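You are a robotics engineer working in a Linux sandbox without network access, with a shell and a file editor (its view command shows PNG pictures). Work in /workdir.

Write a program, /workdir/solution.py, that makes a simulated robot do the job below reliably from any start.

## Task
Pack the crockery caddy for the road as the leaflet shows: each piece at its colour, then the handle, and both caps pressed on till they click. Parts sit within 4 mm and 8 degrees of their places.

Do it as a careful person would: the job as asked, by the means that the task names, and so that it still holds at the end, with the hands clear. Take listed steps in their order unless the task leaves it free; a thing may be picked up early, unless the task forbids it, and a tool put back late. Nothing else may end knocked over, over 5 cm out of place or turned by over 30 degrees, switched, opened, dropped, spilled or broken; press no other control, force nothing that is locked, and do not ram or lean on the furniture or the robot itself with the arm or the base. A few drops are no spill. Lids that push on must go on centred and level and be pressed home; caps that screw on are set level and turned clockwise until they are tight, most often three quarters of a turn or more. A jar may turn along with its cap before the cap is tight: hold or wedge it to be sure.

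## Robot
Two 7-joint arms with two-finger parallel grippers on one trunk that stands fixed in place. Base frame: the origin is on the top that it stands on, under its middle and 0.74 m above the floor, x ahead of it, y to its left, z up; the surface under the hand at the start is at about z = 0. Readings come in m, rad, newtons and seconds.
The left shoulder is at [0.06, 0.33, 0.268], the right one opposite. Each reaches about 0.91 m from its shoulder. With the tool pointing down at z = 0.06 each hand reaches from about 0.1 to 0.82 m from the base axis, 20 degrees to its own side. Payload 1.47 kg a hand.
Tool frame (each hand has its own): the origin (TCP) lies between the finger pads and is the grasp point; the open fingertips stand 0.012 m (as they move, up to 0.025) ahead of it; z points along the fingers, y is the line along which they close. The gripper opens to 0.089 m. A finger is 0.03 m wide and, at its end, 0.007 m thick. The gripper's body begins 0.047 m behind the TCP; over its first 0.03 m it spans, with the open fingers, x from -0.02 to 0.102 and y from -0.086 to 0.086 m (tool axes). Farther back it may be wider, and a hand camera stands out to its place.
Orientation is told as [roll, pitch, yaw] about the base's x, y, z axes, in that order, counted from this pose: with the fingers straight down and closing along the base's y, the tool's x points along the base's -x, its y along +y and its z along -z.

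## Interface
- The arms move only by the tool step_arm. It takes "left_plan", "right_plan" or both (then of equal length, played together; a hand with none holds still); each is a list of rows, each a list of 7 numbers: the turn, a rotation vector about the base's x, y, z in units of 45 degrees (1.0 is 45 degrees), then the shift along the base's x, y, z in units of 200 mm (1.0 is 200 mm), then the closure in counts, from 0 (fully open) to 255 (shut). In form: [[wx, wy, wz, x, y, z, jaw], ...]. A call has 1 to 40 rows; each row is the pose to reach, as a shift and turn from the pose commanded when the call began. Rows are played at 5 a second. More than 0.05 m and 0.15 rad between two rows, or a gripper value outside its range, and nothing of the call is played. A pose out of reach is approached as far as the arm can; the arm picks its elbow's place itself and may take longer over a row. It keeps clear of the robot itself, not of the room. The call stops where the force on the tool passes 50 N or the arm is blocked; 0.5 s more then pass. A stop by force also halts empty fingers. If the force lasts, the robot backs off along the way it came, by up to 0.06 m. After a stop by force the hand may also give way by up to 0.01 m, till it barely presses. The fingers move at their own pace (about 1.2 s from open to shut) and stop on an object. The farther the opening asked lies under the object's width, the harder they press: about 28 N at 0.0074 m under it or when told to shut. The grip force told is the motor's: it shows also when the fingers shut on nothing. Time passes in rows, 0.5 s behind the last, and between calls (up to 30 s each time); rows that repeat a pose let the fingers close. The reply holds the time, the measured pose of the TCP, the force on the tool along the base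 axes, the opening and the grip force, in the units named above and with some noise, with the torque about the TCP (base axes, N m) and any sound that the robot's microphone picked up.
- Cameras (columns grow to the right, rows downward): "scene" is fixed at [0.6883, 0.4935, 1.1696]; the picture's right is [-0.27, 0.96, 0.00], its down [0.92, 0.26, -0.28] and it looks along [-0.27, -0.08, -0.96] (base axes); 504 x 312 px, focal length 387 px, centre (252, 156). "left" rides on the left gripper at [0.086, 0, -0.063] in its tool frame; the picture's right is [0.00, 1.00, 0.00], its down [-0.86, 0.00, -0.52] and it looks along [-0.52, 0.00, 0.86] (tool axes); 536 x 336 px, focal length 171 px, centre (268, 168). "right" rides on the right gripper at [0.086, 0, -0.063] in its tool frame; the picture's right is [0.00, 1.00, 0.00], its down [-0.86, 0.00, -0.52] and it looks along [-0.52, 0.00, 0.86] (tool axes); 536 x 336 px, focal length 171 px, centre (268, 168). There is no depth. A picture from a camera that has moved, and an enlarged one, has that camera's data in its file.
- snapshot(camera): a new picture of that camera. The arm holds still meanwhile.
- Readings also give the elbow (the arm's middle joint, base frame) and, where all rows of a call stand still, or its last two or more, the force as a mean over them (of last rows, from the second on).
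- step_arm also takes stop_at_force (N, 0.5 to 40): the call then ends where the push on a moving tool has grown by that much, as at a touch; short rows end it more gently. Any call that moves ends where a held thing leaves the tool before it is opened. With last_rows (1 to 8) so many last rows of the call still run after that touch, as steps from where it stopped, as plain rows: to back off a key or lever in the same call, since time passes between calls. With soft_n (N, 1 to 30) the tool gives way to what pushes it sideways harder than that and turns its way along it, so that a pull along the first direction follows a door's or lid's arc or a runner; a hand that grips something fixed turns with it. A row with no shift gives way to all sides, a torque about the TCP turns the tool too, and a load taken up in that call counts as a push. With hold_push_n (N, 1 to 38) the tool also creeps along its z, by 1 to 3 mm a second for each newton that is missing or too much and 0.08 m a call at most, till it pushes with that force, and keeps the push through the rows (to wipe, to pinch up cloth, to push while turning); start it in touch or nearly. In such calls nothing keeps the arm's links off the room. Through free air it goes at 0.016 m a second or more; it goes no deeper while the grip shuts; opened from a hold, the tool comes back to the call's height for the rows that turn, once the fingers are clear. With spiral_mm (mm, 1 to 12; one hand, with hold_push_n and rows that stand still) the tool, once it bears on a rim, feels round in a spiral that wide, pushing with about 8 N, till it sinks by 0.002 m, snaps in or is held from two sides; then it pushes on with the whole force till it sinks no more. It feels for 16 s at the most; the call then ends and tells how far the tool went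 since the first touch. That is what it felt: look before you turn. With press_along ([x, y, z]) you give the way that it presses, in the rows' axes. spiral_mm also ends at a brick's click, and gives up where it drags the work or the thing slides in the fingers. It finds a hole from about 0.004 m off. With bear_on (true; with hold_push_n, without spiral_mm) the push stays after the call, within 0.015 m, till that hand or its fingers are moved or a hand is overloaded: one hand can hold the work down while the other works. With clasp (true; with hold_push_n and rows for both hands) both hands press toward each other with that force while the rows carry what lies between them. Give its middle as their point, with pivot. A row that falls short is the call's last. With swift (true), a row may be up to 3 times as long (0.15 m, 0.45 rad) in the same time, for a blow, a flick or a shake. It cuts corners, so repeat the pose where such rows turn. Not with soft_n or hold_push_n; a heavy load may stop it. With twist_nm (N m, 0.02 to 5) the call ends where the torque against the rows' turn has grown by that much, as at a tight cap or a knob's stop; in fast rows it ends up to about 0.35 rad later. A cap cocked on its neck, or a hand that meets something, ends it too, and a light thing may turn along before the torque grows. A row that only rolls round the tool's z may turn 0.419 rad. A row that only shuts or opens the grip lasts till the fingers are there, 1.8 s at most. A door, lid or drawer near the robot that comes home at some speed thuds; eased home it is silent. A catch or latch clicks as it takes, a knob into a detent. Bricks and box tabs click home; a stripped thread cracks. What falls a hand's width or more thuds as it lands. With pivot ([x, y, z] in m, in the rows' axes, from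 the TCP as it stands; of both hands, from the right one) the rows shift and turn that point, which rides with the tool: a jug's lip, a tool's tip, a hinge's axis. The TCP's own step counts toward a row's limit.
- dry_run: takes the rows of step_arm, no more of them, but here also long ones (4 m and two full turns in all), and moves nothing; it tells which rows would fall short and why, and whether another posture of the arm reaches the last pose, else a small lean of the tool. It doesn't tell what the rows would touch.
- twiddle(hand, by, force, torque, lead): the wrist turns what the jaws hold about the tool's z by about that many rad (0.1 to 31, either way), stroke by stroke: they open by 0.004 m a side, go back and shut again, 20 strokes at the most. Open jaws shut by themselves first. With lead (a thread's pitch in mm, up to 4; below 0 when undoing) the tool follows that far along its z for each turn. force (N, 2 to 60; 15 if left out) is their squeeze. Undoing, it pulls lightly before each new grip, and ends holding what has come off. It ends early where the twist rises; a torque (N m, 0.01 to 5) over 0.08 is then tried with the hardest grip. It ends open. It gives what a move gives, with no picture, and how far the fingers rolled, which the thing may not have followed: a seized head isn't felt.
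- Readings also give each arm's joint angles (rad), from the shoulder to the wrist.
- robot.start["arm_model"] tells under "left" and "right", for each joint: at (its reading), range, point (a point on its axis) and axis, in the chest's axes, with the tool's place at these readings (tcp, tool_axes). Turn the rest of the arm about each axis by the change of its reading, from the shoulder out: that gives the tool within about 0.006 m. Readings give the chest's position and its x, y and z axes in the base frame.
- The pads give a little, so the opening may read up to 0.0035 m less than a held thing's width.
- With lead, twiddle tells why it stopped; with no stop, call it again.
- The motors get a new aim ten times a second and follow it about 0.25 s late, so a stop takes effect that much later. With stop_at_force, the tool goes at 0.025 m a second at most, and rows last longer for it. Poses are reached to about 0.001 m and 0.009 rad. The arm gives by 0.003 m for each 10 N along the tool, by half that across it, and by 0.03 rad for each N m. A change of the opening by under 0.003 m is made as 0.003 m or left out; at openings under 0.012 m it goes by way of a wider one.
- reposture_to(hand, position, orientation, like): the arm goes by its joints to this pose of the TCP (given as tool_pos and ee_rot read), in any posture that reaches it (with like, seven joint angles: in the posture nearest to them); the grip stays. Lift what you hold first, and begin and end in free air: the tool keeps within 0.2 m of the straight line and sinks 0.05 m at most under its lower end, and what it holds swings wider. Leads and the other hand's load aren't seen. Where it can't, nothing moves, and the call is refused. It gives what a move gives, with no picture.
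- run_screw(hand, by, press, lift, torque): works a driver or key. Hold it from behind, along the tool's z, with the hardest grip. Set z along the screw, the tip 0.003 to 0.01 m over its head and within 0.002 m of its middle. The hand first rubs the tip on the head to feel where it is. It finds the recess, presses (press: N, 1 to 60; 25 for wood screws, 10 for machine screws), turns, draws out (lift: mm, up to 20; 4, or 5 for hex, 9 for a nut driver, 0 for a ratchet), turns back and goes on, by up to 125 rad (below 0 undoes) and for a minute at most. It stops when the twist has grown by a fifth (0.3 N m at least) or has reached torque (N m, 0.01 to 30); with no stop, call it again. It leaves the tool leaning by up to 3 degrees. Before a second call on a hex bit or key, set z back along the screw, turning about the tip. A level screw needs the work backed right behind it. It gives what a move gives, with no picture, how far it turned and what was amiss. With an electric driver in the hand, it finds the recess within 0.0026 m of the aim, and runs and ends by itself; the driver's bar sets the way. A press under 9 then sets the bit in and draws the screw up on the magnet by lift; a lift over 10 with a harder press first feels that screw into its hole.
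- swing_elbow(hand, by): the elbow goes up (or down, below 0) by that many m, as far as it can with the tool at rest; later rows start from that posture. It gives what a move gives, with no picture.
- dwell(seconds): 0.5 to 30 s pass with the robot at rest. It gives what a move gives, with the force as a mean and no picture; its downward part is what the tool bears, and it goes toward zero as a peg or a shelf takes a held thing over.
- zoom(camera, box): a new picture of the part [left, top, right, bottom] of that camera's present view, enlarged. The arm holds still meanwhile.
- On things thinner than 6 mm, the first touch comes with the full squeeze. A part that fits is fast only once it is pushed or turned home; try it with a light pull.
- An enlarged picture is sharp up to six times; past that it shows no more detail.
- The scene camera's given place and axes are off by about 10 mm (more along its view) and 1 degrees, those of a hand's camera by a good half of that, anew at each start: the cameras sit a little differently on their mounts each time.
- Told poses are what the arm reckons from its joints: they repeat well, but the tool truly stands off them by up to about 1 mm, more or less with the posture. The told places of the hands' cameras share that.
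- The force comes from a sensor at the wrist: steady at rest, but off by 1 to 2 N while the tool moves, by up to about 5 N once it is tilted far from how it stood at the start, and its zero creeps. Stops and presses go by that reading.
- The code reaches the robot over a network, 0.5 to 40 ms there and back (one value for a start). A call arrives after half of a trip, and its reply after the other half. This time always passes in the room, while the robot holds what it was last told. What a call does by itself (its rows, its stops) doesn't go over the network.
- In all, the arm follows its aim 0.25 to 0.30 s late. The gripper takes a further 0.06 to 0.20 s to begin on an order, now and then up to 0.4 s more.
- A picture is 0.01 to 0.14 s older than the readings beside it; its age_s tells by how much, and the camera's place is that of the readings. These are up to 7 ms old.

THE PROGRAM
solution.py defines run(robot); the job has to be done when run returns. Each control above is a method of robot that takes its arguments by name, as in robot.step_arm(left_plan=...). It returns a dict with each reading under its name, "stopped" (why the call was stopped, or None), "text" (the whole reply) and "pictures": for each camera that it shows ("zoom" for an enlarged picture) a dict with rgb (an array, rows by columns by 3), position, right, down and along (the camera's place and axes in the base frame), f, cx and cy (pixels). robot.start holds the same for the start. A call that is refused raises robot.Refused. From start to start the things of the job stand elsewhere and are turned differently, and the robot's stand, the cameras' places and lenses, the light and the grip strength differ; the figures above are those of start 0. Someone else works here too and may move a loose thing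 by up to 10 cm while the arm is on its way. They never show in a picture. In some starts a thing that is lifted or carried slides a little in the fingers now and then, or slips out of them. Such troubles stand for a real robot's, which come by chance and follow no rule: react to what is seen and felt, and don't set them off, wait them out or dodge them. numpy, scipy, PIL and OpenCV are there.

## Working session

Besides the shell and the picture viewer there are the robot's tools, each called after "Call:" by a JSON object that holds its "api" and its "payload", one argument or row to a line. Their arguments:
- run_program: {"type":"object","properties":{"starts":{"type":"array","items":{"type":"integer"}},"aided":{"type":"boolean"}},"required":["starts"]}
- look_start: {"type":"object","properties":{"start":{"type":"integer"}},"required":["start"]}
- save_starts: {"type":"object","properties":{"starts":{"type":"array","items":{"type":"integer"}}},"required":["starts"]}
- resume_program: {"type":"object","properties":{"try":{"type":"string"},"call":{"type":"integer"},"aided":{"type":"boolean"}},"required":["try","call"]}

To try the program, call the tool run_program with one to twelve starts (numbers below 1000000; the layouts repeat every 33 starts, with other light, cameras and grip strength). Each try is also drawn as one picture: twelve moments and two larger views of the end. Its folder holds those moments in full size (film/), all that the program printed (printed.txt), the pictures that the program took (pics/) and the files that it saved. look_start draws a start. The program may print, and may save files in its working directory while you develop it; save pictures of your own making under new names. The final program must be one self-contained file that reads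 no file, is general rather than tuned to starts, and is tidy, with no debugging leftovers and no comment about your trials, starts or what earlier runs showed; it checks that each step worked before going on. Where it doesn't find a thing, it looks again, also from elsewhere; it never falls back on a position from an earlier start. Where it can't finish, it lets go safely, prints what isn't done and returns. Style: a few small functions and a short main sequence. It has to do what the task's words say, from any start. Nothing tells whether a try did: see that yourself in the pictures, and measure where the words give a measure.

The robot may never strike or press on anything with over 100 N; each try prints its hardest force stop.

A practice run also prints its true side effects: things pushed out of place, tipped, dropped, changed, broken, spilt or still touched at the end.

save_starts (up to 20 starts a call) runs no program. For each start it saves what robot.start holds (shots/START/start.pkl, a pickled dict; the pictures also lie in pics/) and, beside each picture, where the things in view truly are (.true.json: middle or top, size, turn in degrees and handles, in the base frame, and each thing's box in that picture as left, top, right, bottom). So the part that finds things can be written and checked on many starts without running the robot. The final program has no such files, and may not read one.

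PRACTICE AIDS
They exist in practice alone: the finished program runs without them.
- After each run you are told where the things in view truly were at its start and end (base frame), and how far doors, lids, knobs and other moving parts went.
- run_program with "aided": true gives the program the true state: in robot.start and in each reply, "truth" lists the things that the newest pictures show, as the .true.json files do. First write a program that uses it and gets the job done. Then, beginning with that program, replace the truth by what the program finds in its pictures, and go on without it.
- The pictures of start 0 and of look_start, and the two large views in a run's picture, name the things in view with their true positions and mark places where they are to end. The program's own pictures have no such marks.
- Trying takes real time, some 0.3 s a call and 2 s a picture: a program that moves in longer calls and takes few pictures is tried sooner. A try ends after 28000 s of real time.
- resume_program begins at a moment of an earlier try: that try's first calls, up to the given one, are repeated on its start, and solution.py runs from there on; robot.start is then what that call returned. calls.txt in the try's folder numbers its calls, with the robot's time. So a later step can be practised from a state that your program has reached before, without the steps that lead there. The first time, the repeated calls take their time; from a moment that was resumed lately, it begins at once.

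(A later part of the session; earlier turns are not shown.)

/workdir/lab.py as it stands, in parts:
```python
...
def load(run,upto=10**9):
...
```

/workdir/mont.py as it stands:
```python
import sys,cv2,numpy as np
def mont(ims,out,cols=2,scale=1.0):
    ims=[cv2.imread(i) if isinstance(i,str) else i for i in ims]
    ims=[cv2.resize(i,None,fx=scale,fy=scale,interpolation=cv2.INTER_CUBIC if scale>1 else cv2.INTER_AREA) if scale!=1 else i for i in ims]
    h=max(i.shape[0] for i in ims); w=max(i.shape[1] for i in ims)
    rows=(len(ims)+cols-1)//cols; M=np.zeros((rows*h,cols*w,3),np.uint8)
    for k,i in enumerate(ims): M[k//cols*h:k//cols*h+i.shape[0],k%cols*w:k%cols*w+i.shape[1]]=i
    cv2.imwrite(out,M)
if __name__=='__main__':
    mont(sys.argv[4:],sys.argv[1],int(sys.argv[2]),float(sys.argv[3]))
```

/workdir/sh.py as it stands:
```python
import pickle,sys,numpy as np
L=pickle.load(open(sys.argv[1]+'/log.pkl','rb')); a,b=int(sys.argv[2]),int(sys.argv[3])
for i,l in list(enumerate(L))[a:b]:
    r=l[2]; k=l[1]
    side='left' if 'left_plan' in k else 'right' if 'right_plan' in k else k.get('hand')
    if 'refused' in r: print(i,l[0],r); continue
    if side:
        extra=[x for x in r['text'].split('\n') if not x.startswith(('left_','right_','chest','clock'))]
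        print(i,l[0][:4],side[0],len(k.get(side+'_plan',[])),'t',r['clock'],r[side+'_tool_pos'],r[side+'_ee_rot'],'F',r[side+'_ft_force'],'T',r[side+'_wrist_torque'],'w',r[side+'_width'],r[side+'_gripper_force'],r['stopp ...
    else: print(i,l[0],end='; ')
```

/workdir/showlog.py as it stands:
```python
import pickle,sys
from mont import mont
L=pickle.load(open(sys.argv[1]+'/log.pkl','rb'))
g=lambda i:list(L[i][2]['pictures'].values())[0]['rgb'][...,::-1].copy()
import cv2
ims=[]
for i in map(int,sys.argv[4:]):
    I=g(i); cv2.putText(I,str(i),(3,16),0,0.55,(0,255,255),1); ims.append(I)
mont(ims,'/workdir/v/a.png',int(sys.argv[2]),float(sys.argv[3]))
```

```bash
cd /workdir; cat runs/009_start1/notes.txt
```

```text
  71 red plate 1.459 left tilt 0.023
  77   sight [-0.788 0.594 -0.008] 0.774
  80   width 0.004 0.003 [0.5 -1.2 0.2]
  84   hold [-2.3 -0.8 0.2] [0.8 -1.2 -1.0] 0.782
  89   hold [2.1 0.1 0.5] [0.2 1.5 -0.0] 0.859
  89   caddy [0.786 -0.507 0.540] 0.819
  91   down [1.1 -0.9 1.4] [0.3 -1.2 1.1] stopped in row 31 (left hand): the force on the tool changed by as much as was asked; the commanded pose now lies on the row's line, as far along as the tool got
  95   seated [-0.2 -3.2 -0.6] [1.8 0.1 0.6] 0.775
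  96 yellow plate 1.208 left tilt -0.580
 101   sight [-0.554 0.726 0.005] 0.747
 104   width 0.004 0.003 [0.5 -1.3 0.3]
 108   hold [-0.571 -0.859 0.661] [0.762 0.125 -0.925] 0.751
 114   hold [0.980 0.286 -0.372] [0.244 -0.308 -0.003] 0.824
 114   caddy [0.826 -0.421 0.232] 0.828
 116   down [-0.2 -0.5 1.7] [0.2 -0.4 1.3] stopped in row 31 (left hand): the force on the tool changed by as much as was asked; the commanded pose now lies on the row's line, as far along as the tool got
 120   seated [-6.1 -4.4 0.2] [3.5 -0.2 0.5] 0.773
 121 green plate 0.869 left tilt 0.031
 126   sight [-0.4 1.5 0.0] 0.716
 129   width 0.004 0.003 [0.6 -1.5 0.6]
 133   hold [-0.3 -1.1 -0.8] [0.8 0.1 -1.1] 0.725
 139   hold [0.7 0.2 4.5] [0.304 -0.538 -0.094] 0.846
 139   caddy [0.504 -0.453 0.371] 0.788
 141   down [-0.722 -0.418 -0.905] [0.4 -0.8 2.9] None
 145   seated [1.0 -3.1 1.0] [1.1 -0.2 0.7] 0.800
 146 blue plate 0.868 left tilt 0.019
 152   sight [-1.4 3.7 0.2] 0.831
 155   width 0.003 0.003 [0.4 -1.1 0.5]
 159   hold [0.368 -0.909 0.671] [0.731 -0.105 -0.978] 0.693
 165   hold [0.562 0.262 0.504] [0.409 -0.421 -0.189] 0.804
 165   caddy [0.594 -0.617 0.240] 0.839
 167   down [1.2 -0.2 1.0] [-0.1 -0.4 1.2] stopped in row 31 (left hand): the force on the tool changed by as much as was asked; the commanded pose now lies on the row's line, as far along as the tool got
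 171   seated [-0.8 -5.9 1.0] [-0.0 0.1 3.4] 0.476
 172 red cup 1.480 left tilt -29.221
 177   sight [-0.501 -0.894 0.002] 0.753
 180   width 0.059 0.060 [0.6 0.1 3.1]
 184   hold [-2.0 -0.1 -1.9] [0.0 1.9 -0.0] 0.788
 190   hold [-0.104 0.433 -0.502] [-0.338 0.137 0.160] 0.799
 190   caddy [-0.6 -1.2 0.4] 0.829
 192   down [0.0 -0.3 5.1] [0.1 0.4 1.1] stopped in row 16 (left hand): the force on the tool changed by as much as was asked; the commanded pose now lies on the row's line, as far along as the tool got
 196   hold [0.170 0.126 0.387] [0.012 0.115 -0.024] 0.778
 196   caddy [-0.8 -1.2 0.4] 0.817
 198   down [-0.1 0.2 4.6] [0.000 0.200 0.900] stopped in row 15 (left hand): the force on the tool changed by as much as was asked; the commanded pose now lies on the row's line, as far along as the tool got
 202   hold [0.353 0.041 -0.289] [0.044 -0.021 -0.035] 0.784
 202   caddy [-0.8 -1.3 0.5] 0.816
 204   down [0.5 0.5 4.6] [-0.1 0.7 1.1] stopped in row 17 (left hand): the force on the tool changed by as much as was asked; the commanded pose now lies on the row's line, as far along as the tool got
 209   seated [0.8 1.0 2.7] [-0.011 0.086 -0.476] 0.897
 210 blue cup 6.038 left tilt -19.481
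 217   sight [-0.070 -0.714 0.002] 0.761
 220   width 0.060 0.060 [0.500 0.100 0.500]
 224   hold [0.9 0.1 -2.4] [-0.055 -0.838 0.017] 0.821
 230   hold [-0.187 -0.344 0.401] [0.176 0.196 -0.060] 0.761
 230   caddy [-0.6 1.0 0.5] 0.929
 232   down [0.3 0.4 2.8] [0.100 -0.100 0.900] stopped in row 17 (left hand): the force on the tool changed by as much as was asked; the commanded pose now lies on the row's line, as far along as the tool got
 236   seated [0.3 -0.8 2.0] [-0.242 -0.138 -0.524] 0.727
 237 yellow cup 2.074 left tilt -29.221
 242   sight [-1.3 0.2 0.0] 0.755
 245   width 0.059 0.060 [0.1 0.1 1.0]
 249   hold [-2.5 0.1 -1.9] [-0.1 2.1 0.0] 0.867
 254   hold [0.733 0.009 -0.183] [0.048 0.058 -0.035] 0.866
 254   caddy [0.2 -1.0 0.1] 0.870
 256   down [-0.1 -0.4 4.8] [-0.4 0.6 1.3] stopped in row 17 (left hand): the force on the tool changed by as much as was asked; the commanded pose now lies on the row's line, as far along as the tool got
 260   hold [-0.009 -0.096 -0.516] [0.138 -0.008 -0.077] 0.862
 260   caddy [0.1 -1.1 0.4] 0.880
 262   down [0.3 -0.1 5.1] [-0.1 0.2 1.3] stopped in row 16 (left hand): the force on the tool changed by as much as was asked; the commanded pose now lies on the row's line, as far along as the tool got
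 266   hold [-0.092 0.078 -0.231] [-0.037 0.041 0.012] 0.867
 266   caddy [0.1 -1.1 0.5] 0.877
 268   down [0.0 -0.5 5.4] [0.0 0.7 1.1] stopped in row 16 (left hand): the force on the tool changed by as much as was asked; the commanded pose now lies on the row's line, as far along as the tool got
 273   seated [-0.1 -0.9 2.4] [0.004 -0.041 0.437] 0.879
 274 green cup 2.158 left tilt -29.221
 280   sight [-0.213 -0.760 0.001] 0.728
 283   width 0.059 0.060 [0.500 0.100 0.800]
 287   hold [-2.6 -0.3 -1.5] [0.2 2.2 -0.1] 0.675
 292   hold [-0.358 0.242 -0.538] [-0.128 0.124 0.042] 0.672
 292   caddy [0.220 0.101 0.053] 0.890
 294   down [0.1 0.6 5.3] [0.1 0.2 1.2] stopped in row 16 (left hand): the force on the tool changed by as much as was asked; the commanded pose now lies on the row's line, as far along as the tool got
 298   hold [0.483 -0.028 0.458] [0.006 0.015 -0.007] 0.702
 298   caddy [0.186 0.311 -0.175] 0.882
 300   down [0.3 -0.1 4.5] [0.0 0.2 1.4] stopped in row 16 (left hand): the force on the tool changed by as much as was asked; the commanded pose now lies on the row's line, as far along as the tool got
 304   hold [-0.360 -0.020 -0.052] [0.073 0.107 -0.049] 0.666
 304   caddy [0.118 0.183 0.113] 0.889
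 306   down [0.1 -0.5 4.7] [0.3 0.5 1.0] stopped in row 16 (left hand): the force on the tool changed by as much as was asked; the commanded pose now lies on the row's line, as far along as the tool got
 311   seated [0.1 0.9 2.1] [-0.181 -0.013 -0.730] 0.769
 312 red egg cup 0.972 left tilt 0.000
 318   sight [-0.4 1.2 0.0] 0.888
 321   width 0.042 0.042 [-0.100 0.100 0.800]
 325   hold [0.020 0.265 -0.585] [-0.159 0.022 -0.005] 0.679
 330   hold [0.233 -0.527 -0.549] [0.196 0.296 0.002] 0.884
 330   caddy [-0.483 -0.168 0.134] 0.775
 332   down [0.4 -0.3 2.4] [0.200 0.000 0.700] stopped in row 10 (left hand): the force on the tool changed by as much as was asked; the commanded pose now lies on the row's line, as far along as the tool got
 336   seated [-0.6 0.4 1.6] [0.202 0.218 -0.914] 0.882
 337 yellow egg cup 2.721 left tilt -19.481
 343   sight [-0.1 1.2 0.0] 0.892
 346   width 0.041 0.042 [-0.3 0.1 1.0]
 350   hold [-0.071 -0.018 -0.411] [0.005 -0.047 0.000] 0.656
 355   hold [0.089 0.084 -0.155] [0.016 -0.190 -0.017] 0.654
 355   caddy [-0.204 -0.447 0.435] 0.807
 357   down [-0.0 0.0 2.2] [-0.3 0.2 1.6] stopped in row 10 (left hand): the force on the tool changed by as much as was asked; the commanded pose now lies on the row's line, as far along as the tool got
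 361   seated [-0.0 0.1 1.5] [0.053 0.204 -0.373] 0.870
 362 green egg cup 2.518 left tilt -19.481
 367   sight [0.632 0.717 0.000] 0.869
 370   width 0.042 0.042 [0.000 0.200 0.600]
 374   hold [-0.254 0.312 -0.129] [-0.114 -0.249 0.016] 0.728
 380   hold [-0.400 -0.161 -0.031] [0.074 0.331 -0.010] 0.603
 380   caddy [-0.179 -0.055 0.284] 0.849
 382   down [0.4 0.5 2.1] [0.0 -0.2 1.3] stopped in row 10 (left hand): the force on the tool changed by as much as was asked; the commanded pose now lies on the row's line, as far along as the tool got
 386   seated [0.0 0.2 1.5] [-0.065 0.109 0.847] 0.826
 387 blue egg cup 1.188 left tilt -9.740
 392   sight [-0.433 0.829 0.001] 0.890
 395   width 0.041 0.042 [-0.100 -0.100 0.900]
 399   hold [0.250 -0.339 -0.087] [0.104 0.090 -0.002] 0.849
 404   hold [0.674 -0.018 -0.833] [-0.100 0.068 0.019] 0.800
 404   caddy [-0.151 0.134 0.377] 0.824
 406   down [-0.2 -0.2 2.3] [-0.100 0.100 0.900] stopped in row 10 (left hand): the force on the tool changed by as much as was asked; the commanded pose now lies on the row's line, as far along as the tool got
 410   seated [-1.3 -0.4 1.4] [0.229 0.308 0.637] 0.877
 411 red spoon 0.881 left tilt -19.481
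 416   sight [0.9 0.4 -2.1] 0.829
 419   width 0.007 0.007 [-0.100 0.200 0.300]
 423   hold [0.6 0.3 -2.0] [-0.200 -0.243 0.032] 0.781
 428   hold [4.2 -0.3 -1.6] [0.1 -1.9 -0.1] 0.752
 428   caddy [0.243 -0.484 -0.155] 0.844
 430   down [0.5 -0.4 3.0] [-0.4 0.1 1.4] stopped in row 27 (left hand): the force on the tool changed by as much as was asked; the commanded pose now lies on the row's line, as far along as the tool got
 434   seated [1.3 -0.0 1.3] [-0.033 -0.969 0.902] 0.767
 435 yellow spoon 2.416 left tilt -9.740
 441   sight [-0.4 -0.1 1.0] 0.752
 444   width 0.007 0.007 [0.100 0.300 0.800]
 448   hold [0.176 -0.338 0.863] [-0.145 -0.340 -0.010] 0.700
 454   hold [1.2 0.2 -1.6] [-0.134 -0.461 -0.007] 0.828
 454   caddy [0.166 -0.310 -0.127] 0.842
 456   down [-0.1 -0.1 3.6] [-0.3 0.6 1.6] stopped in row 27 (left hand): the force on the tool changed by as much as was asked; the commanded pose now lies on the row's line, as far along as the tool got
 460   hold [0.463 0.155 -0.392] [-0.056 -0.018 -0.008] 0.837
 460   caddy [0.130 -0.334 -0.113] 0.852
 462   down [1.0 0.0 3.9] [-0.3 -0.1 1.3] stopped in row 27 (left hand): the force on the tool changed by as much as was asked; the commanded pose now lies on the row's line, as far along as the tool got
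 466   hold [0.253 -0.257 -0.196] [0.039 0.005 -0.035] 0.849
 466   caddy [0.307 -0.156 0.087] 0.841
 468   down [0.3 0.1 4.0] [-0.1 0.2 1.0] stopped in row 27 (left hand): the force on the tool changed by as much as was asked; the commanded pose now lies on the row's line, as far along as the tool got
 473   seated [-2.1 0.2 0.5] [0.3 1.4 4.9] 0.647
 474 green spoon 2.234 left tilt -9.740
 480   sight [-1.3 0.6 -1.3] 0.787
 483   width 0.007 0.007 [0.000 0.000 0.500]
 487   hold [0.792 0.537 0.261] [-0.394 -0.313 0.046] 0.722
 492   hold [1.1 -0.3 -0.4] [0.240 -0.236 -0.073] 0.807
 492   caddy [0.132 -0.211 -0.019] 0.807
 494   down [-0.1 -0.3 2.5] [-0.5 0.3 1.4] stopped in row 28 (left hand): the force on the tool changed by as much as was asked; the commanded pose now lies on the row's line, as far along as the tool got
 498   seated [0.3 -0.4 2.3] [-0.1 -0.2 1.8] 0.781
 499 blue spoon 2.029 left tilt -9.740
 504   sight [-0.347 -0.251 -0.668] 0.829
 507   width 0.007 0.007 [-0.300 0.200 0.700]
 511   hold [0.8 -0.5 1.7] [0.190 -0.935 -0.034] 0.645
 516   hold [-1.5 -0.3 -1.2] [-0.137 0.911 -0.016] 0.810
 516   caddy [0.133 -0.401 0.249] 0.864
 518   down [-0.0 -0.1 1.6] [-0.7 0.0 1.3] stopped in row 28 (left hand): the force on the tool changed by as much as was asked; the commanded pose now lies on the row's line, as far along as the tool got
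 522   seated [0.8 0.1 2.4] [-0.1 -0.2 1.5] 0.758
 523 salt pot 3.884 left tilt -29.221
 528   sight [-0.136 -0.258 0.000] 0.769
 531   width 0.034 0.034 [-0.6 0.3 1.5]
 535   hold [3.7 0.4 -2.5] [-0.2 1.9 0.0] 0.651
 540   hold [-4.5 -0.5 2.5] [0.2 -1.6 -0.1] 0.868
 540   caddy [0.667 -0.425 0.334] 0.858
 542   down [-0.3 0.2 13.1] [-1.2 0.3 0.4] stopped in row 6 (left hand): the force on the tool changed by as much as was asked; the commanded pose now lies on the row's line, as far along as the tool got
 546   hold [0.369 -0.075 0.078] [0.034 0.033 -0.008] 0.855
 546   caddy [0.837 -0.410 0.092] 0.805
 548   down [-0.4 0.0 12.4] [-0.800 0.500 -0.100] stopped in row 6 (left hand): the force on the tool changed by as much as was asked; the commanded pose now lies on the row's line, as far along as the tool got
 552   hold [-0.299 0.087 0.184] [-0.100 -0.087 0.048] 0.866
 552   caddy [0.791 -0.401 0.208] 0.831
 554   down [-0.6 -0.1 1.8] [-1.2 0.0 1.3] stopped in row 12 (left hand): the force on the tool changed by as much as was asked; the commanded pose now lies on the row's line, as far along as the tool got
 558   seated [5.1 0.9 2.8] [0.8 -2.8 -2.7] 0.694
 559 handle 1.487 left tilt -29.221
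 564   sight [-0.7 -4.6 0.0] 0.717
 567   width 0.012 0.011 [-0.300 0.200 0.800]
 571   hold [-3.6 0.1 0.7] [0.0 1.4 0.2] 0.563
 577   hold [-0.133 -0.018 0.457] [0.040 0.034 0.015] 0.540
 577   caddy [0.106 -0.774 0.010] 0.638
 579   down [0.5 -0.4 1.5] [-0.5 -0.2 1.1] stopped in row 17 (left hand): the force on the tool changed by as much as was asked; the commanded pose now lies on the row's line, as far along as the tool got
 583   seated [-0.3 -7.3 2.1] [1.4 0.2 -0.2] 0.676
 584 right cap 6.350 left tilt 9.740
 590   sight [-0.6 1.3 0.0] 0.860
 593   width 0.023 0.023 [-0.200 0.500 0.600]
 597   hold [0.812 0.165 -0.810] [-0.067 -0.147 0.001] 0.826
 603   hold [0.571 -0.656 -0.841] [0.234 -0.895 -0.011] 0.841
 603   caddy [0.028 -0.524 0.139] 0.501
 605   down [0.3 -0.4 11.3] [-0.7 0.6 1.0] stopped in row 6 (left hand): the force on the tool changed by as much as was asked; the commanded pose now lies on the row's line, as far along as the tool got
 609   hold [0.337 -0.260 0.058] [0.1 -1.3 -0.0] 0.843
 609   caddy [-0.059 -0.420 0.064] 0.476
 611   down [-0.3 -0.5 10.8] [-0.500 0.200 0.400] stopped in row 6 (left hand): the force on the tool changed by as much as was asked; the commanded pose now lies on the row's line, as far along as the tool got
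 615   hold [0.572 -0.027 -0.099] [-0.004 -0.786 -0.003] 0.849
 615   caddy [-0.127 -0.349 0.216] 0.456
 617   down [-0.2 -0.0 2.5] [-0.8 0.9 1.5] stopped in row 11 (left hand): the force on the tool changed by as much as was asked; the commanded pose now lies on the row's line, as far along as the tool got
 621   seated [0.1 -1.4 1.2] [-0.504 -0.479 0.194] 0.813
 622 left cap 6.449 left tilt -9.740
 628   sight [-1.7 0.2 0.0] 0.869
 631   width 0.023 0.023 [-0.200 0.300 0.700]
 635   hold [3.3 -0.2 -2.7] [0.1 -2.3 -0.0] 0.816
```

View /workdir/runs/009_start1/film.png

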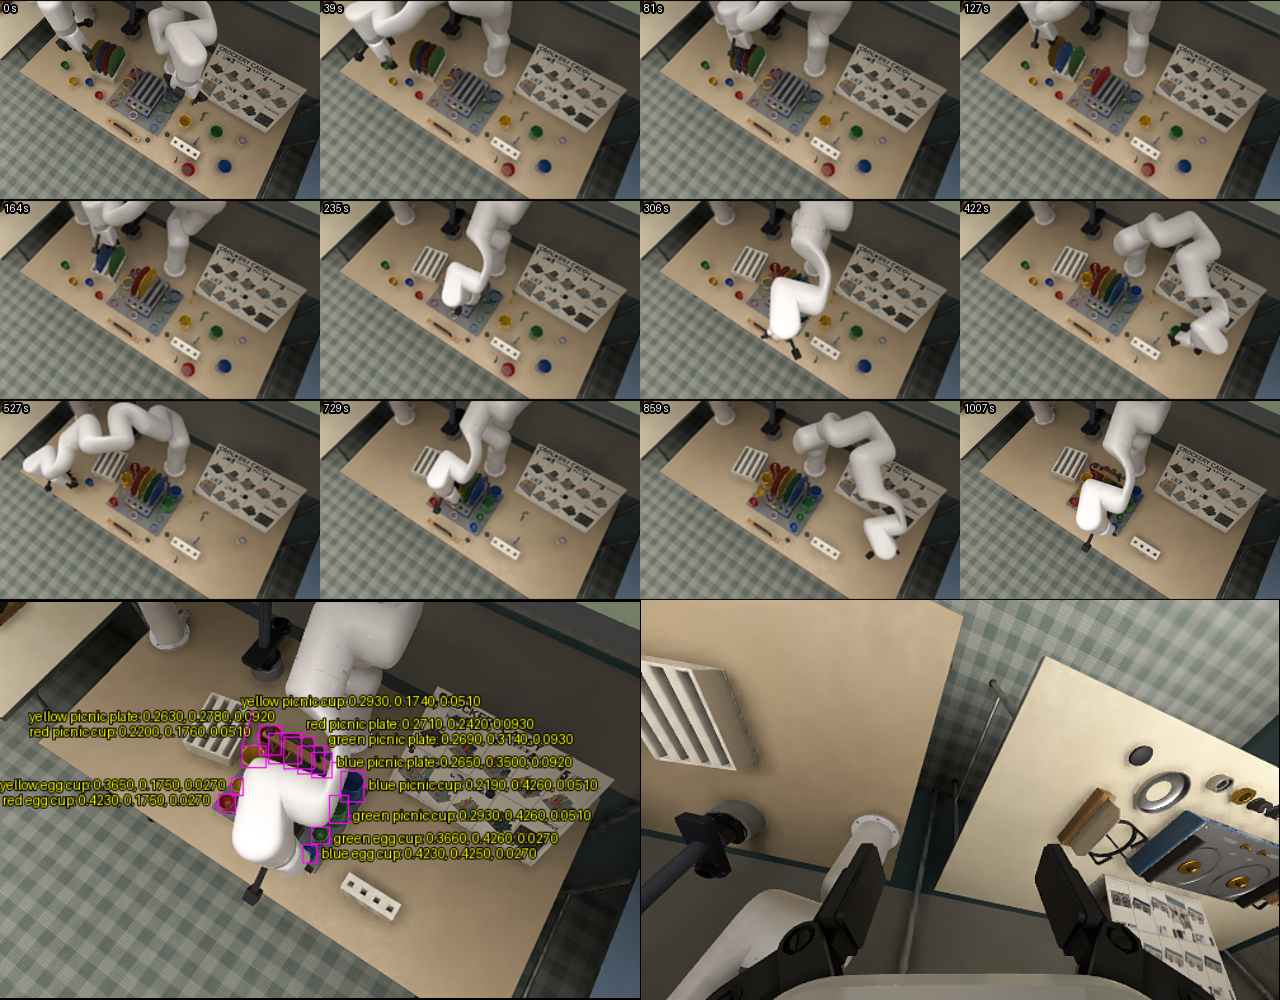

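```bash
cd /workdir && python - <<'E'
import pickle,collections
L=pickle.load(open('runs/009_start1/log.pkl','rb'))
R=collections.Counter();S=collections.Counter();N=collections.Counter();c=0
for i,l in list(enumerate(L))[1:]:
    k=l[0]+('G' if 'stop_at_force' in l[1] else '')
    R[k]+=l[3]-L[i-1][3];N[k]+=1
    if 'clock' in l[2]: S[k]+=l[2]['clock']-c; c=l[2]['clock']
for k in R: print(k,N[k],round(R[k]),round(S[k]))
for i in (89,95,114,120,139,145,165,171,209):
    for j in (i,i-1,i-2):
        if L[j][0]=='snapshot': print(i,[(t['name'][:3],t['centre'],t['tilt'],t['yaw']) for t in L[j][2]['truth'] if 'plate' in t['name'] and t['centre'][1]>.2])
print(sorted({t['name'] for l in L for t in l[2].get('truth',[])}))
E
python showlog.py runs/009_start1 3 1.1 189 190 209 539 540 558 575 576 583 601 602 621; python sh.py runs/009_start1 612 622
```

```text
step_arm 206 572 368
reposture_to 76 221 164
snapshot 103 46 0
zoom 160 56 0
step_armG 90 723 475
89 [('red', [0.272, 0.249, 0.156], 89, 176.0)]
95 [('red', [0.269, 0.243, 0.093], 88, 176.0)]
114 [('red', [0.269, 0.243, 0.093], 88, 176.0), ('yel', [0.268, 0.285, 0.159], 89, 176.0)]
120 [('red', [0.27, 0.243, 0.093], 87, 175.0), ('yel', [0.263, 0.278, 0.092], 86, 172.0)]
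139 [('red', [0.27, 0.242, 0.093], 87, 175.0), ('yel', [0.263, 0.278, 0.092], 86, 172.0), ('gre', [0.268, 0.321, 0.157], 89, 175.0)]
145 [('red', [0.27, 0.242, 0.093], 87, 174.0), ('yel', [0.263, 0.278, 0.092], 86, 172.0), ('gre', [0.27, 0.315, 0.093], 88, 177.0)]
165 [('red', [0.27, 0.242, 0.093], 87, 174.0), ('yel', [0.263, 0.278, 0.092], 86, 172.0), ('gre', [0.27, 0.315, 0.093], 88, 177.0), ('blu', [0.269, 0.357, 0.158], 88, 175.0)]
171 [('red', [0.27, 0.242, 0.093], 86, 173.0), ('yel', [0.263, 0.278, 0.092], 86, 172.0), ('gre', [0.269, 0.315, 0.093], 88, 176.0), ('blu', [0.265, 0.35, 0.092], 86, 171.0)]
209 [('red', [0.27, 0.242, 0.093], 86, 173.0), ('yel', [0.263, 0.278, 0.092], 86, 172.0), ('gre', [0.269, 0.315, 0.093], 88, 176.0), ('blu', [0.265, 0.35, 0.092], 86, 171.0)]
['blue egg cup', 'blue picnic cup', 'blue picnic plate', 'blue picnic spoon', 'green egg cup', 'green picnic cup', 'green picnic plate', 'green picnic spoon', 'red egg cup', 'red picnic cup', 'red picnic plate', 'red picnic spoon', 'salt pot', 'yellow egg cup', 'yellow picnic cup', 'yellow picnic plate', 'yellow picnic spoon']
612 step l 3 t 974.1 [0.257, 0.2116, 0.2485] [0.002, 0.202, -1.573] F [-0.1, 0.3, 0.6] T [-0.04, -0.03, 0.0] w 0.0228 28.2  left joints allow a turn about the tool's z of: [6.283, -1.745] [2.8s]
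613 snapshot; 614 zoom; 615 zoom; 616 step l 4 t 975.7 [0.2563, 0.2106, 0.2382] [0.0, 0.223, -1.574] F [-0.5, 0.4, 0.6] T [-0.05, -0.08, -0.01] w 0.0228 28.1  left joints allow a turn about the tool's z of: [6.283, -1.745] [2.8s]
617 step l 12 t 978.4 [0.2562, 0.2104, 0.2226] [0.012, 0.222, -1.571] F [-0.8, 0.9, 1.5] T [-0.09, -0.09, -0.01] w 0.0225 28.2 stopped in row 11 (left hand): the force on the tool changed by as much as was asked; the commanded pose now lies on the row's line, as far along as the tool got left joints allow a turn about the tool's z of: [6.283, -1.745] stopped in row 11 (left hand): the force on the tool changed by as much as was asked; the commanded pose now lies on the row's line, as far along as the tool got [8.9s]
618 step l 3 t 979.8 [0.2562, 0.2104, 0.2225] [0.012, 0.222, -1.571] F [-0.5, 0.6, 0.4] T [-0.08, -0.08, -0.01] w 0.0297 0.0  left joints allow a turn about the tool's z of: [6.283, -1.745] [2.9s]
619 step l 7 t 981.7 [0.2561, 0.2102, 0.2728] [0.014, 0.22, -1.571] F [-0.3, 0.7, 0.5] T [-0.09, -0.05, -0.01] w 0.0297 0.1  left joints allow a turn about the tool's z of: [6.283, -1.745] [1.9s]
620 snapshot; 621 zoom; 
```

View /workdir/v/a.png

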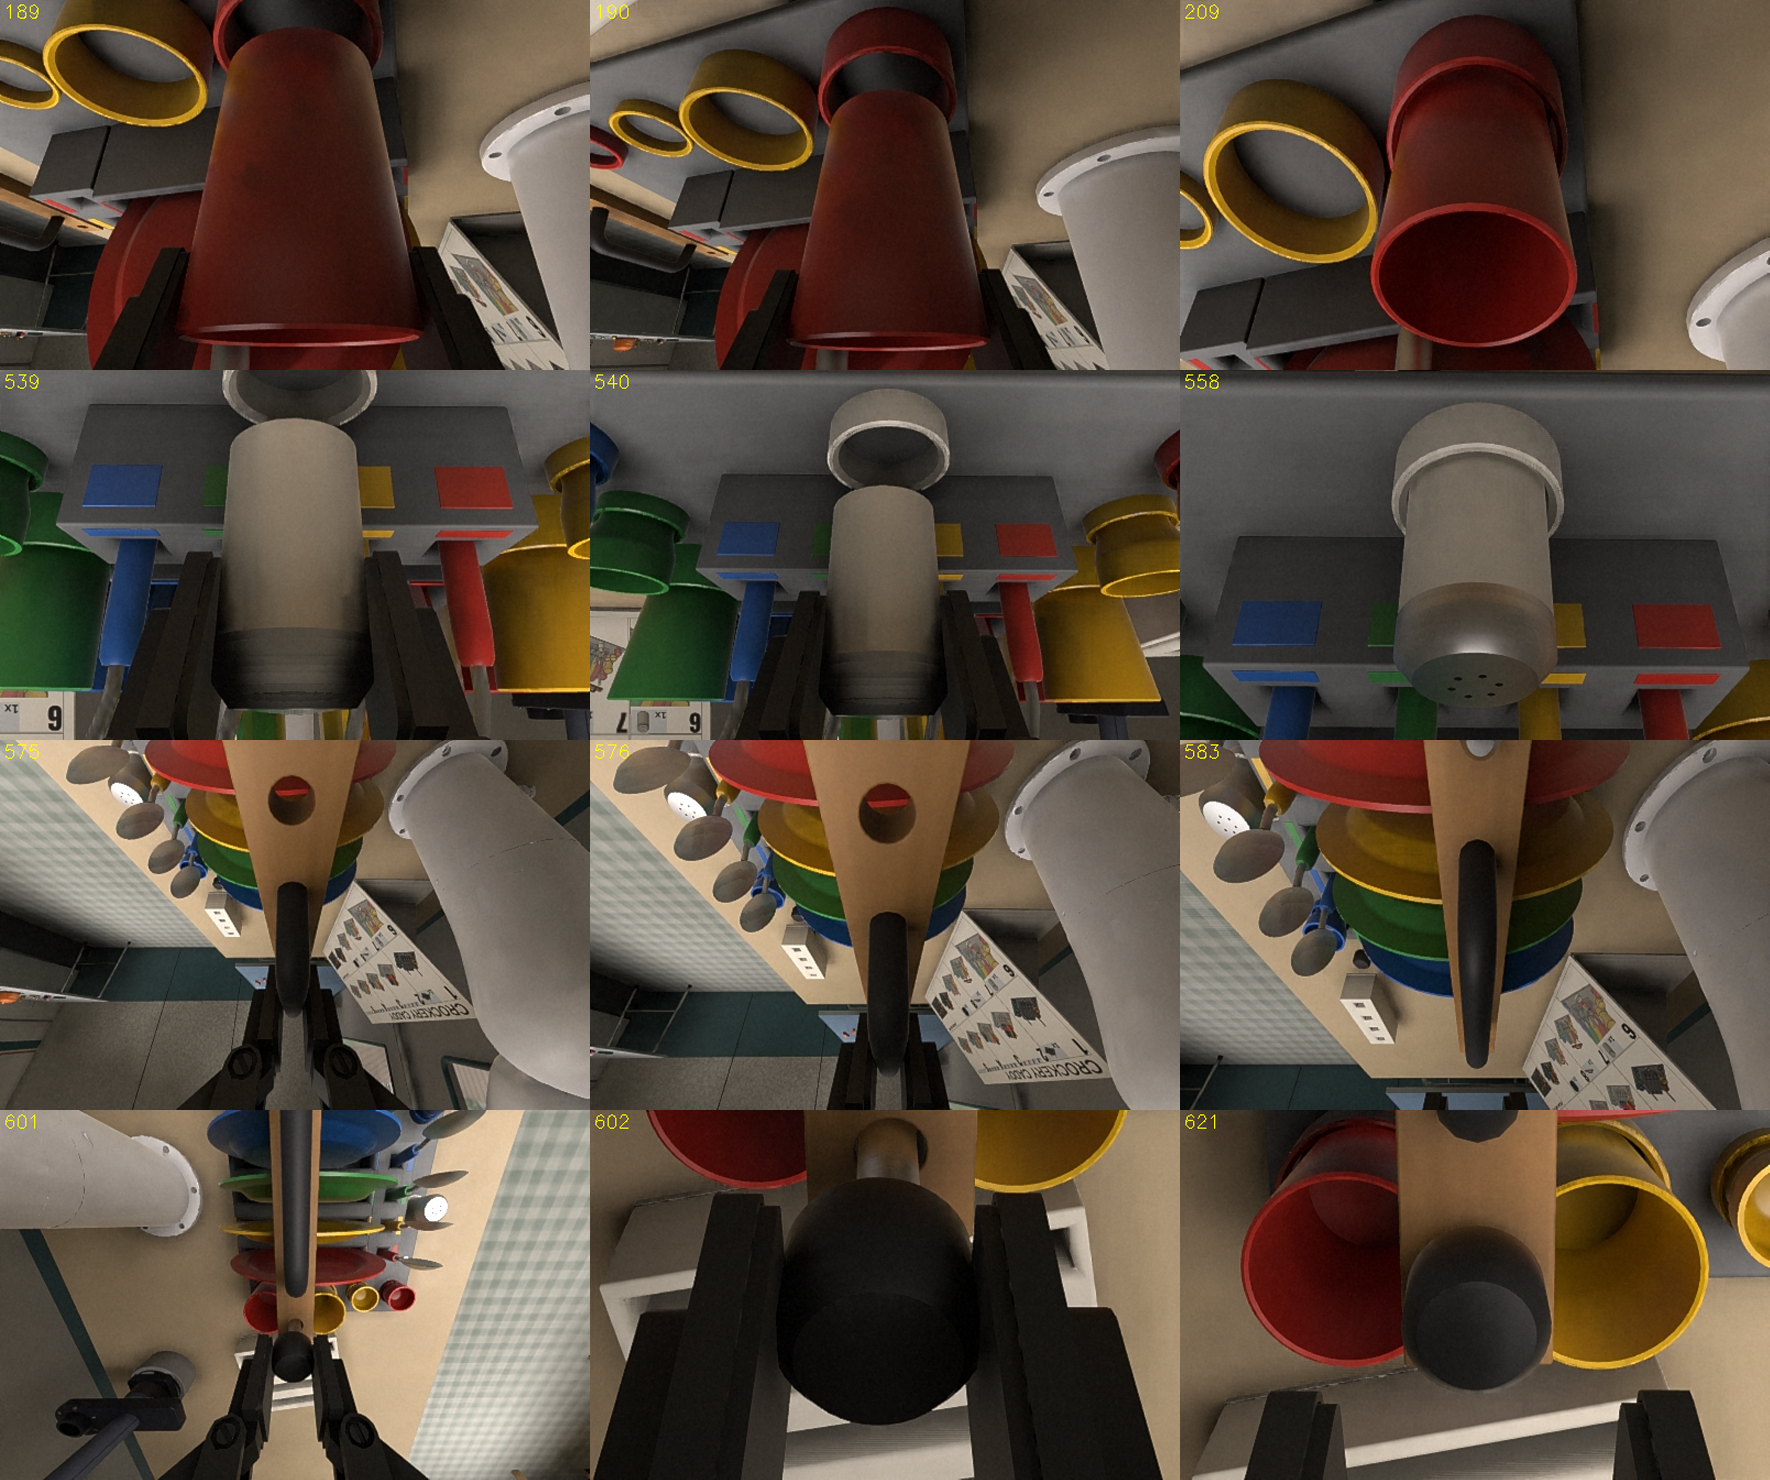

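```bash
cd /workdir && python - <<'E'
import pickle,glob
for f in sorted(glob.glob('runs/006*/log.pkl')):
    L=pickle.load(open(f,'rb')); print(f,round(L[0][3]%10000),round(L[-1][3]%10000))
E
du -sh runs/009_start1/* ; df -h /workdir | tail -1; python sh.py runs/009_start1 172 212 | cut -c1-150
```

```text
runs/006_start0/log.pkl 1569 1619
runs/006_start1/log.pkl 1581 1635
runs/006_start11/log.pkl 1569 1625
runs/006_start3/log.pkl 1581 1637
runs/006_start4/log.pkl 1582 1635
runs/006_start5/log.pkl 1569 1626
runs/006_start7/log.pkl 1581 1633
runs/006_start9/log.pkl 1569 1622
16K	runs/009_start1/calls.txt
3.2M	runs/009_start1/film
1.6M	runs/009_start1/film.png
140M	runs/009_start1/log.pkl
16K	runs/009_start1/notes.txt
69M	runs/009_start1/pics
4.0K	runs/009_start1/printed.txt
48K	runs/009_start1/solution.py
/dev/vda        252G  2.4G   79G   3% /
172 step l 5 t 239.5 [0.3181, 0.3592, 0.4017] [0.035, -0.513, 3.122] F [0.0, 0.2, 1.0] T [0.0, -0.08, 0.01] w 0.0141 0.0  left joints allow a turn abo
173 step l 3 t 243.0 [0.3181, 0.3592, 0.4015] [0.035, -0.515, 3.122] F [0.1, 0.3, 1.3] T [-0.02, -0.09, 0.03] w 0.0804 0.1  left joints allow a turn a
174 repo l 0 t 245.0 [0.5105, 0.6751, 0.3179] [-0.005, -0.513, -1.394] F [0.5, 0.4, 0.6] T [0.01, 0.08, -0.04] w 0.0804 0.0  [2.3s]
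175 step l 5 t 252.9 [0.5105, 0.6745, 0.1401] [0.003, -0.51, -1.398] F [0.9, 0.3, 0.7] T [0.02, 0.13, -0.06] w 0.0804 0.1  left joints allow a turn ab
176 snapshot; 177 zoom; 178 step l 2 t 253.9 [0.5102, 0.6741, 0.1341] [0.004, -0.508, -1.443] F [0.6, 0.4, 0.7] T [0.01, 0.08, -0.04] w 0.0804 0.1  le
179 step l 3 t 256.5 [0.5103, 0.6733, 0.0883] [0.004, -0.51, -1.443] F [0.4, 0.3, 0.9] T [0.04, 0.07, -0.03] w 0.0804 0.1  left joints allow a turn ab
180 step l 3 t 258.2 [0.5104, 0.6734, 0.0888] [0.0, -0.511, -1.44] F [0.6, 0.1, 3.1] T [0.02, 0.1, -0.04] w 0.0591 27.0  left joints allow a turn abou
181 step l 5 t 259.7 [0.5101, 0.6733, 0.1183] [0.0, -0.511, -1.44] F [0.4, 0.3, 0.1] T [0.02, 0.05, -0.03] w 0.0591 27.3  left joints allow a turn abo
182 step l 6 t 261.5 [0.5105, 0.6737, 0.3192] [0.0, -0.511, -1.442] F [0.7, -0.1, 0.3] T [0.08, 0.1, -0.04] w 0.0591 26.8  left joints allow a turn ab
183 snapshot; 184 zoom; 185 repo l 0 t 263.6 [0.4488, 0.2543, 0.3545] [-0.005, -0.384, 3.115] F [0.3, 0.2, 0.4] T [0.0, -0.01, 0.02] w 0.0591 27.3  [4
186 repo l 0 t 265.4 [0.2181, 0.1726, 0.3159] [0.0, -0.546, 1.314] F [0.2, 0.0, -0.3] T [0.0, 0.03, 0.02] w 0.0591 27.5  [3.8s]
187 step l 6 t 273.4 [0.2183, 0.1718, 0.1349] [0.002, -0.543, 1.312] F [0.2, 0.0, -0.3] T [0.0, 0.03, 0.02] w 0.0591 27.2  left joints allow a turn ab
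188 snapshot; 189 zoom; 190 zoom; 191 step l 4 t 275.2 [0.2186, 0.1711, 0.124] [-0.012, -0.545, 1.32] F [0.0, -0.1, -0.1] T [0.0, 0.0, 0.0] w 0.0591 2
192 step l 18 t 278.9 [0.2181, 0.1707, 0.0972] [-0.003, -0.545, 1.314] F [0.1, 0.4, 1.1] T [-0.03, 0.05, 0.01] w 0.0591 27.4 stopped in row 16 (left h
193 step l 5 t 280.4 [0.2182, 0.1706, 0.1348] [-0.005, -0.545, 1.314] F [0.1, 0.1, 0.1] T [-0.04, 0.02, 0.01] w 0.0591 27.2  left joints allow a turn 
194 snapshot; 195 zoom; 196 zoom; 197 step l 4 t 282.2 [0.218, 0.1714, 0.1239] [-0.005, -0.545, 1.314] F [0.0, 0.0, 0.2] T [-0.03, 0.0, 0.0] w 0.0591 
198 step l 18 t 285.8 [0.2179, 0.1711, 0.0972] [-0.01, -0.552, 1.318] F [0.0, 0.2, 0.9] T [-0.02, 0.02, 0.0] w 0.0591 27.0 stopped in row 15 (left han
199 step l 5 t 287.5 [0.218, 0.1708, 0.1349] [-0.007, -0.546, 1.314] F [0.4, 0.1, -0.1] T [-0.02, 0.06, 0.02] w 0.0591 26.5  left joints allow a turn 
200 snapshot; 201 zoom; 202 zoom; 203 step l 4 t 289.2 [0.2178, 0.1709, 0.1245] [-0.005, -0.544, 1.314] F [0.3, 0.2, 0.0] T [-0.04, 0.04, 0.02] w 0.05
204 step l 19 t 293.1 [0.2187, 0.1717, 0.0971] [-0.003, -0.55, 1.314] F [-0.1, 0.7, 1.1] T [-0.08, 0.02, -0.01] w 0.0591 27.0 stopped in row 17 (left 
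205 step l 5 t 294.6 [0.2178, 0.1713, 0.1348] [-0.005, -0.55, 1.314] F [-0.1, 0.2, -0.1] T [-0.04, -0.01, -0.01] w 0.0591 26.8  left joints allow a tu
206 step l 3 t 295.9 [0.2178, 0.1713, 0.1347] [-0.005, -0.55, 1.314] F [-0.3, 0.1, 0.2] T [-0.02, -0.04, -0.02] w 0.0669 0.1  left joints allow a turn
207 step l 6 t 297.7 [0.2177, 0.1715, 0.1845] [-0.005, -0.55, 1.314] F [0.2, 0.2, 0.2] T [-0.03, 0.03, 0.01] w 0.0669 0.0  left joints allow a turn ab
208 snapshot; 209 zoom; 210 step l 5 t 299.3 [0.2183, 0.1714, 0.3581] [-0.005, -0.55, 1.314] F [0.1, 0.0, 0.3] T [0.0, 0.01, 0.0] w 0.0669 0.1  left j
211 step l 3 t 302.4 [0.2182, 0.1714, 0.358] [-0.005, -0.551, 1.314] F [0.1, -0.1, 0.4] T [-0.01, 0.01, 0.0] w 0.0801 0.0  left joints allow a turn ab
```

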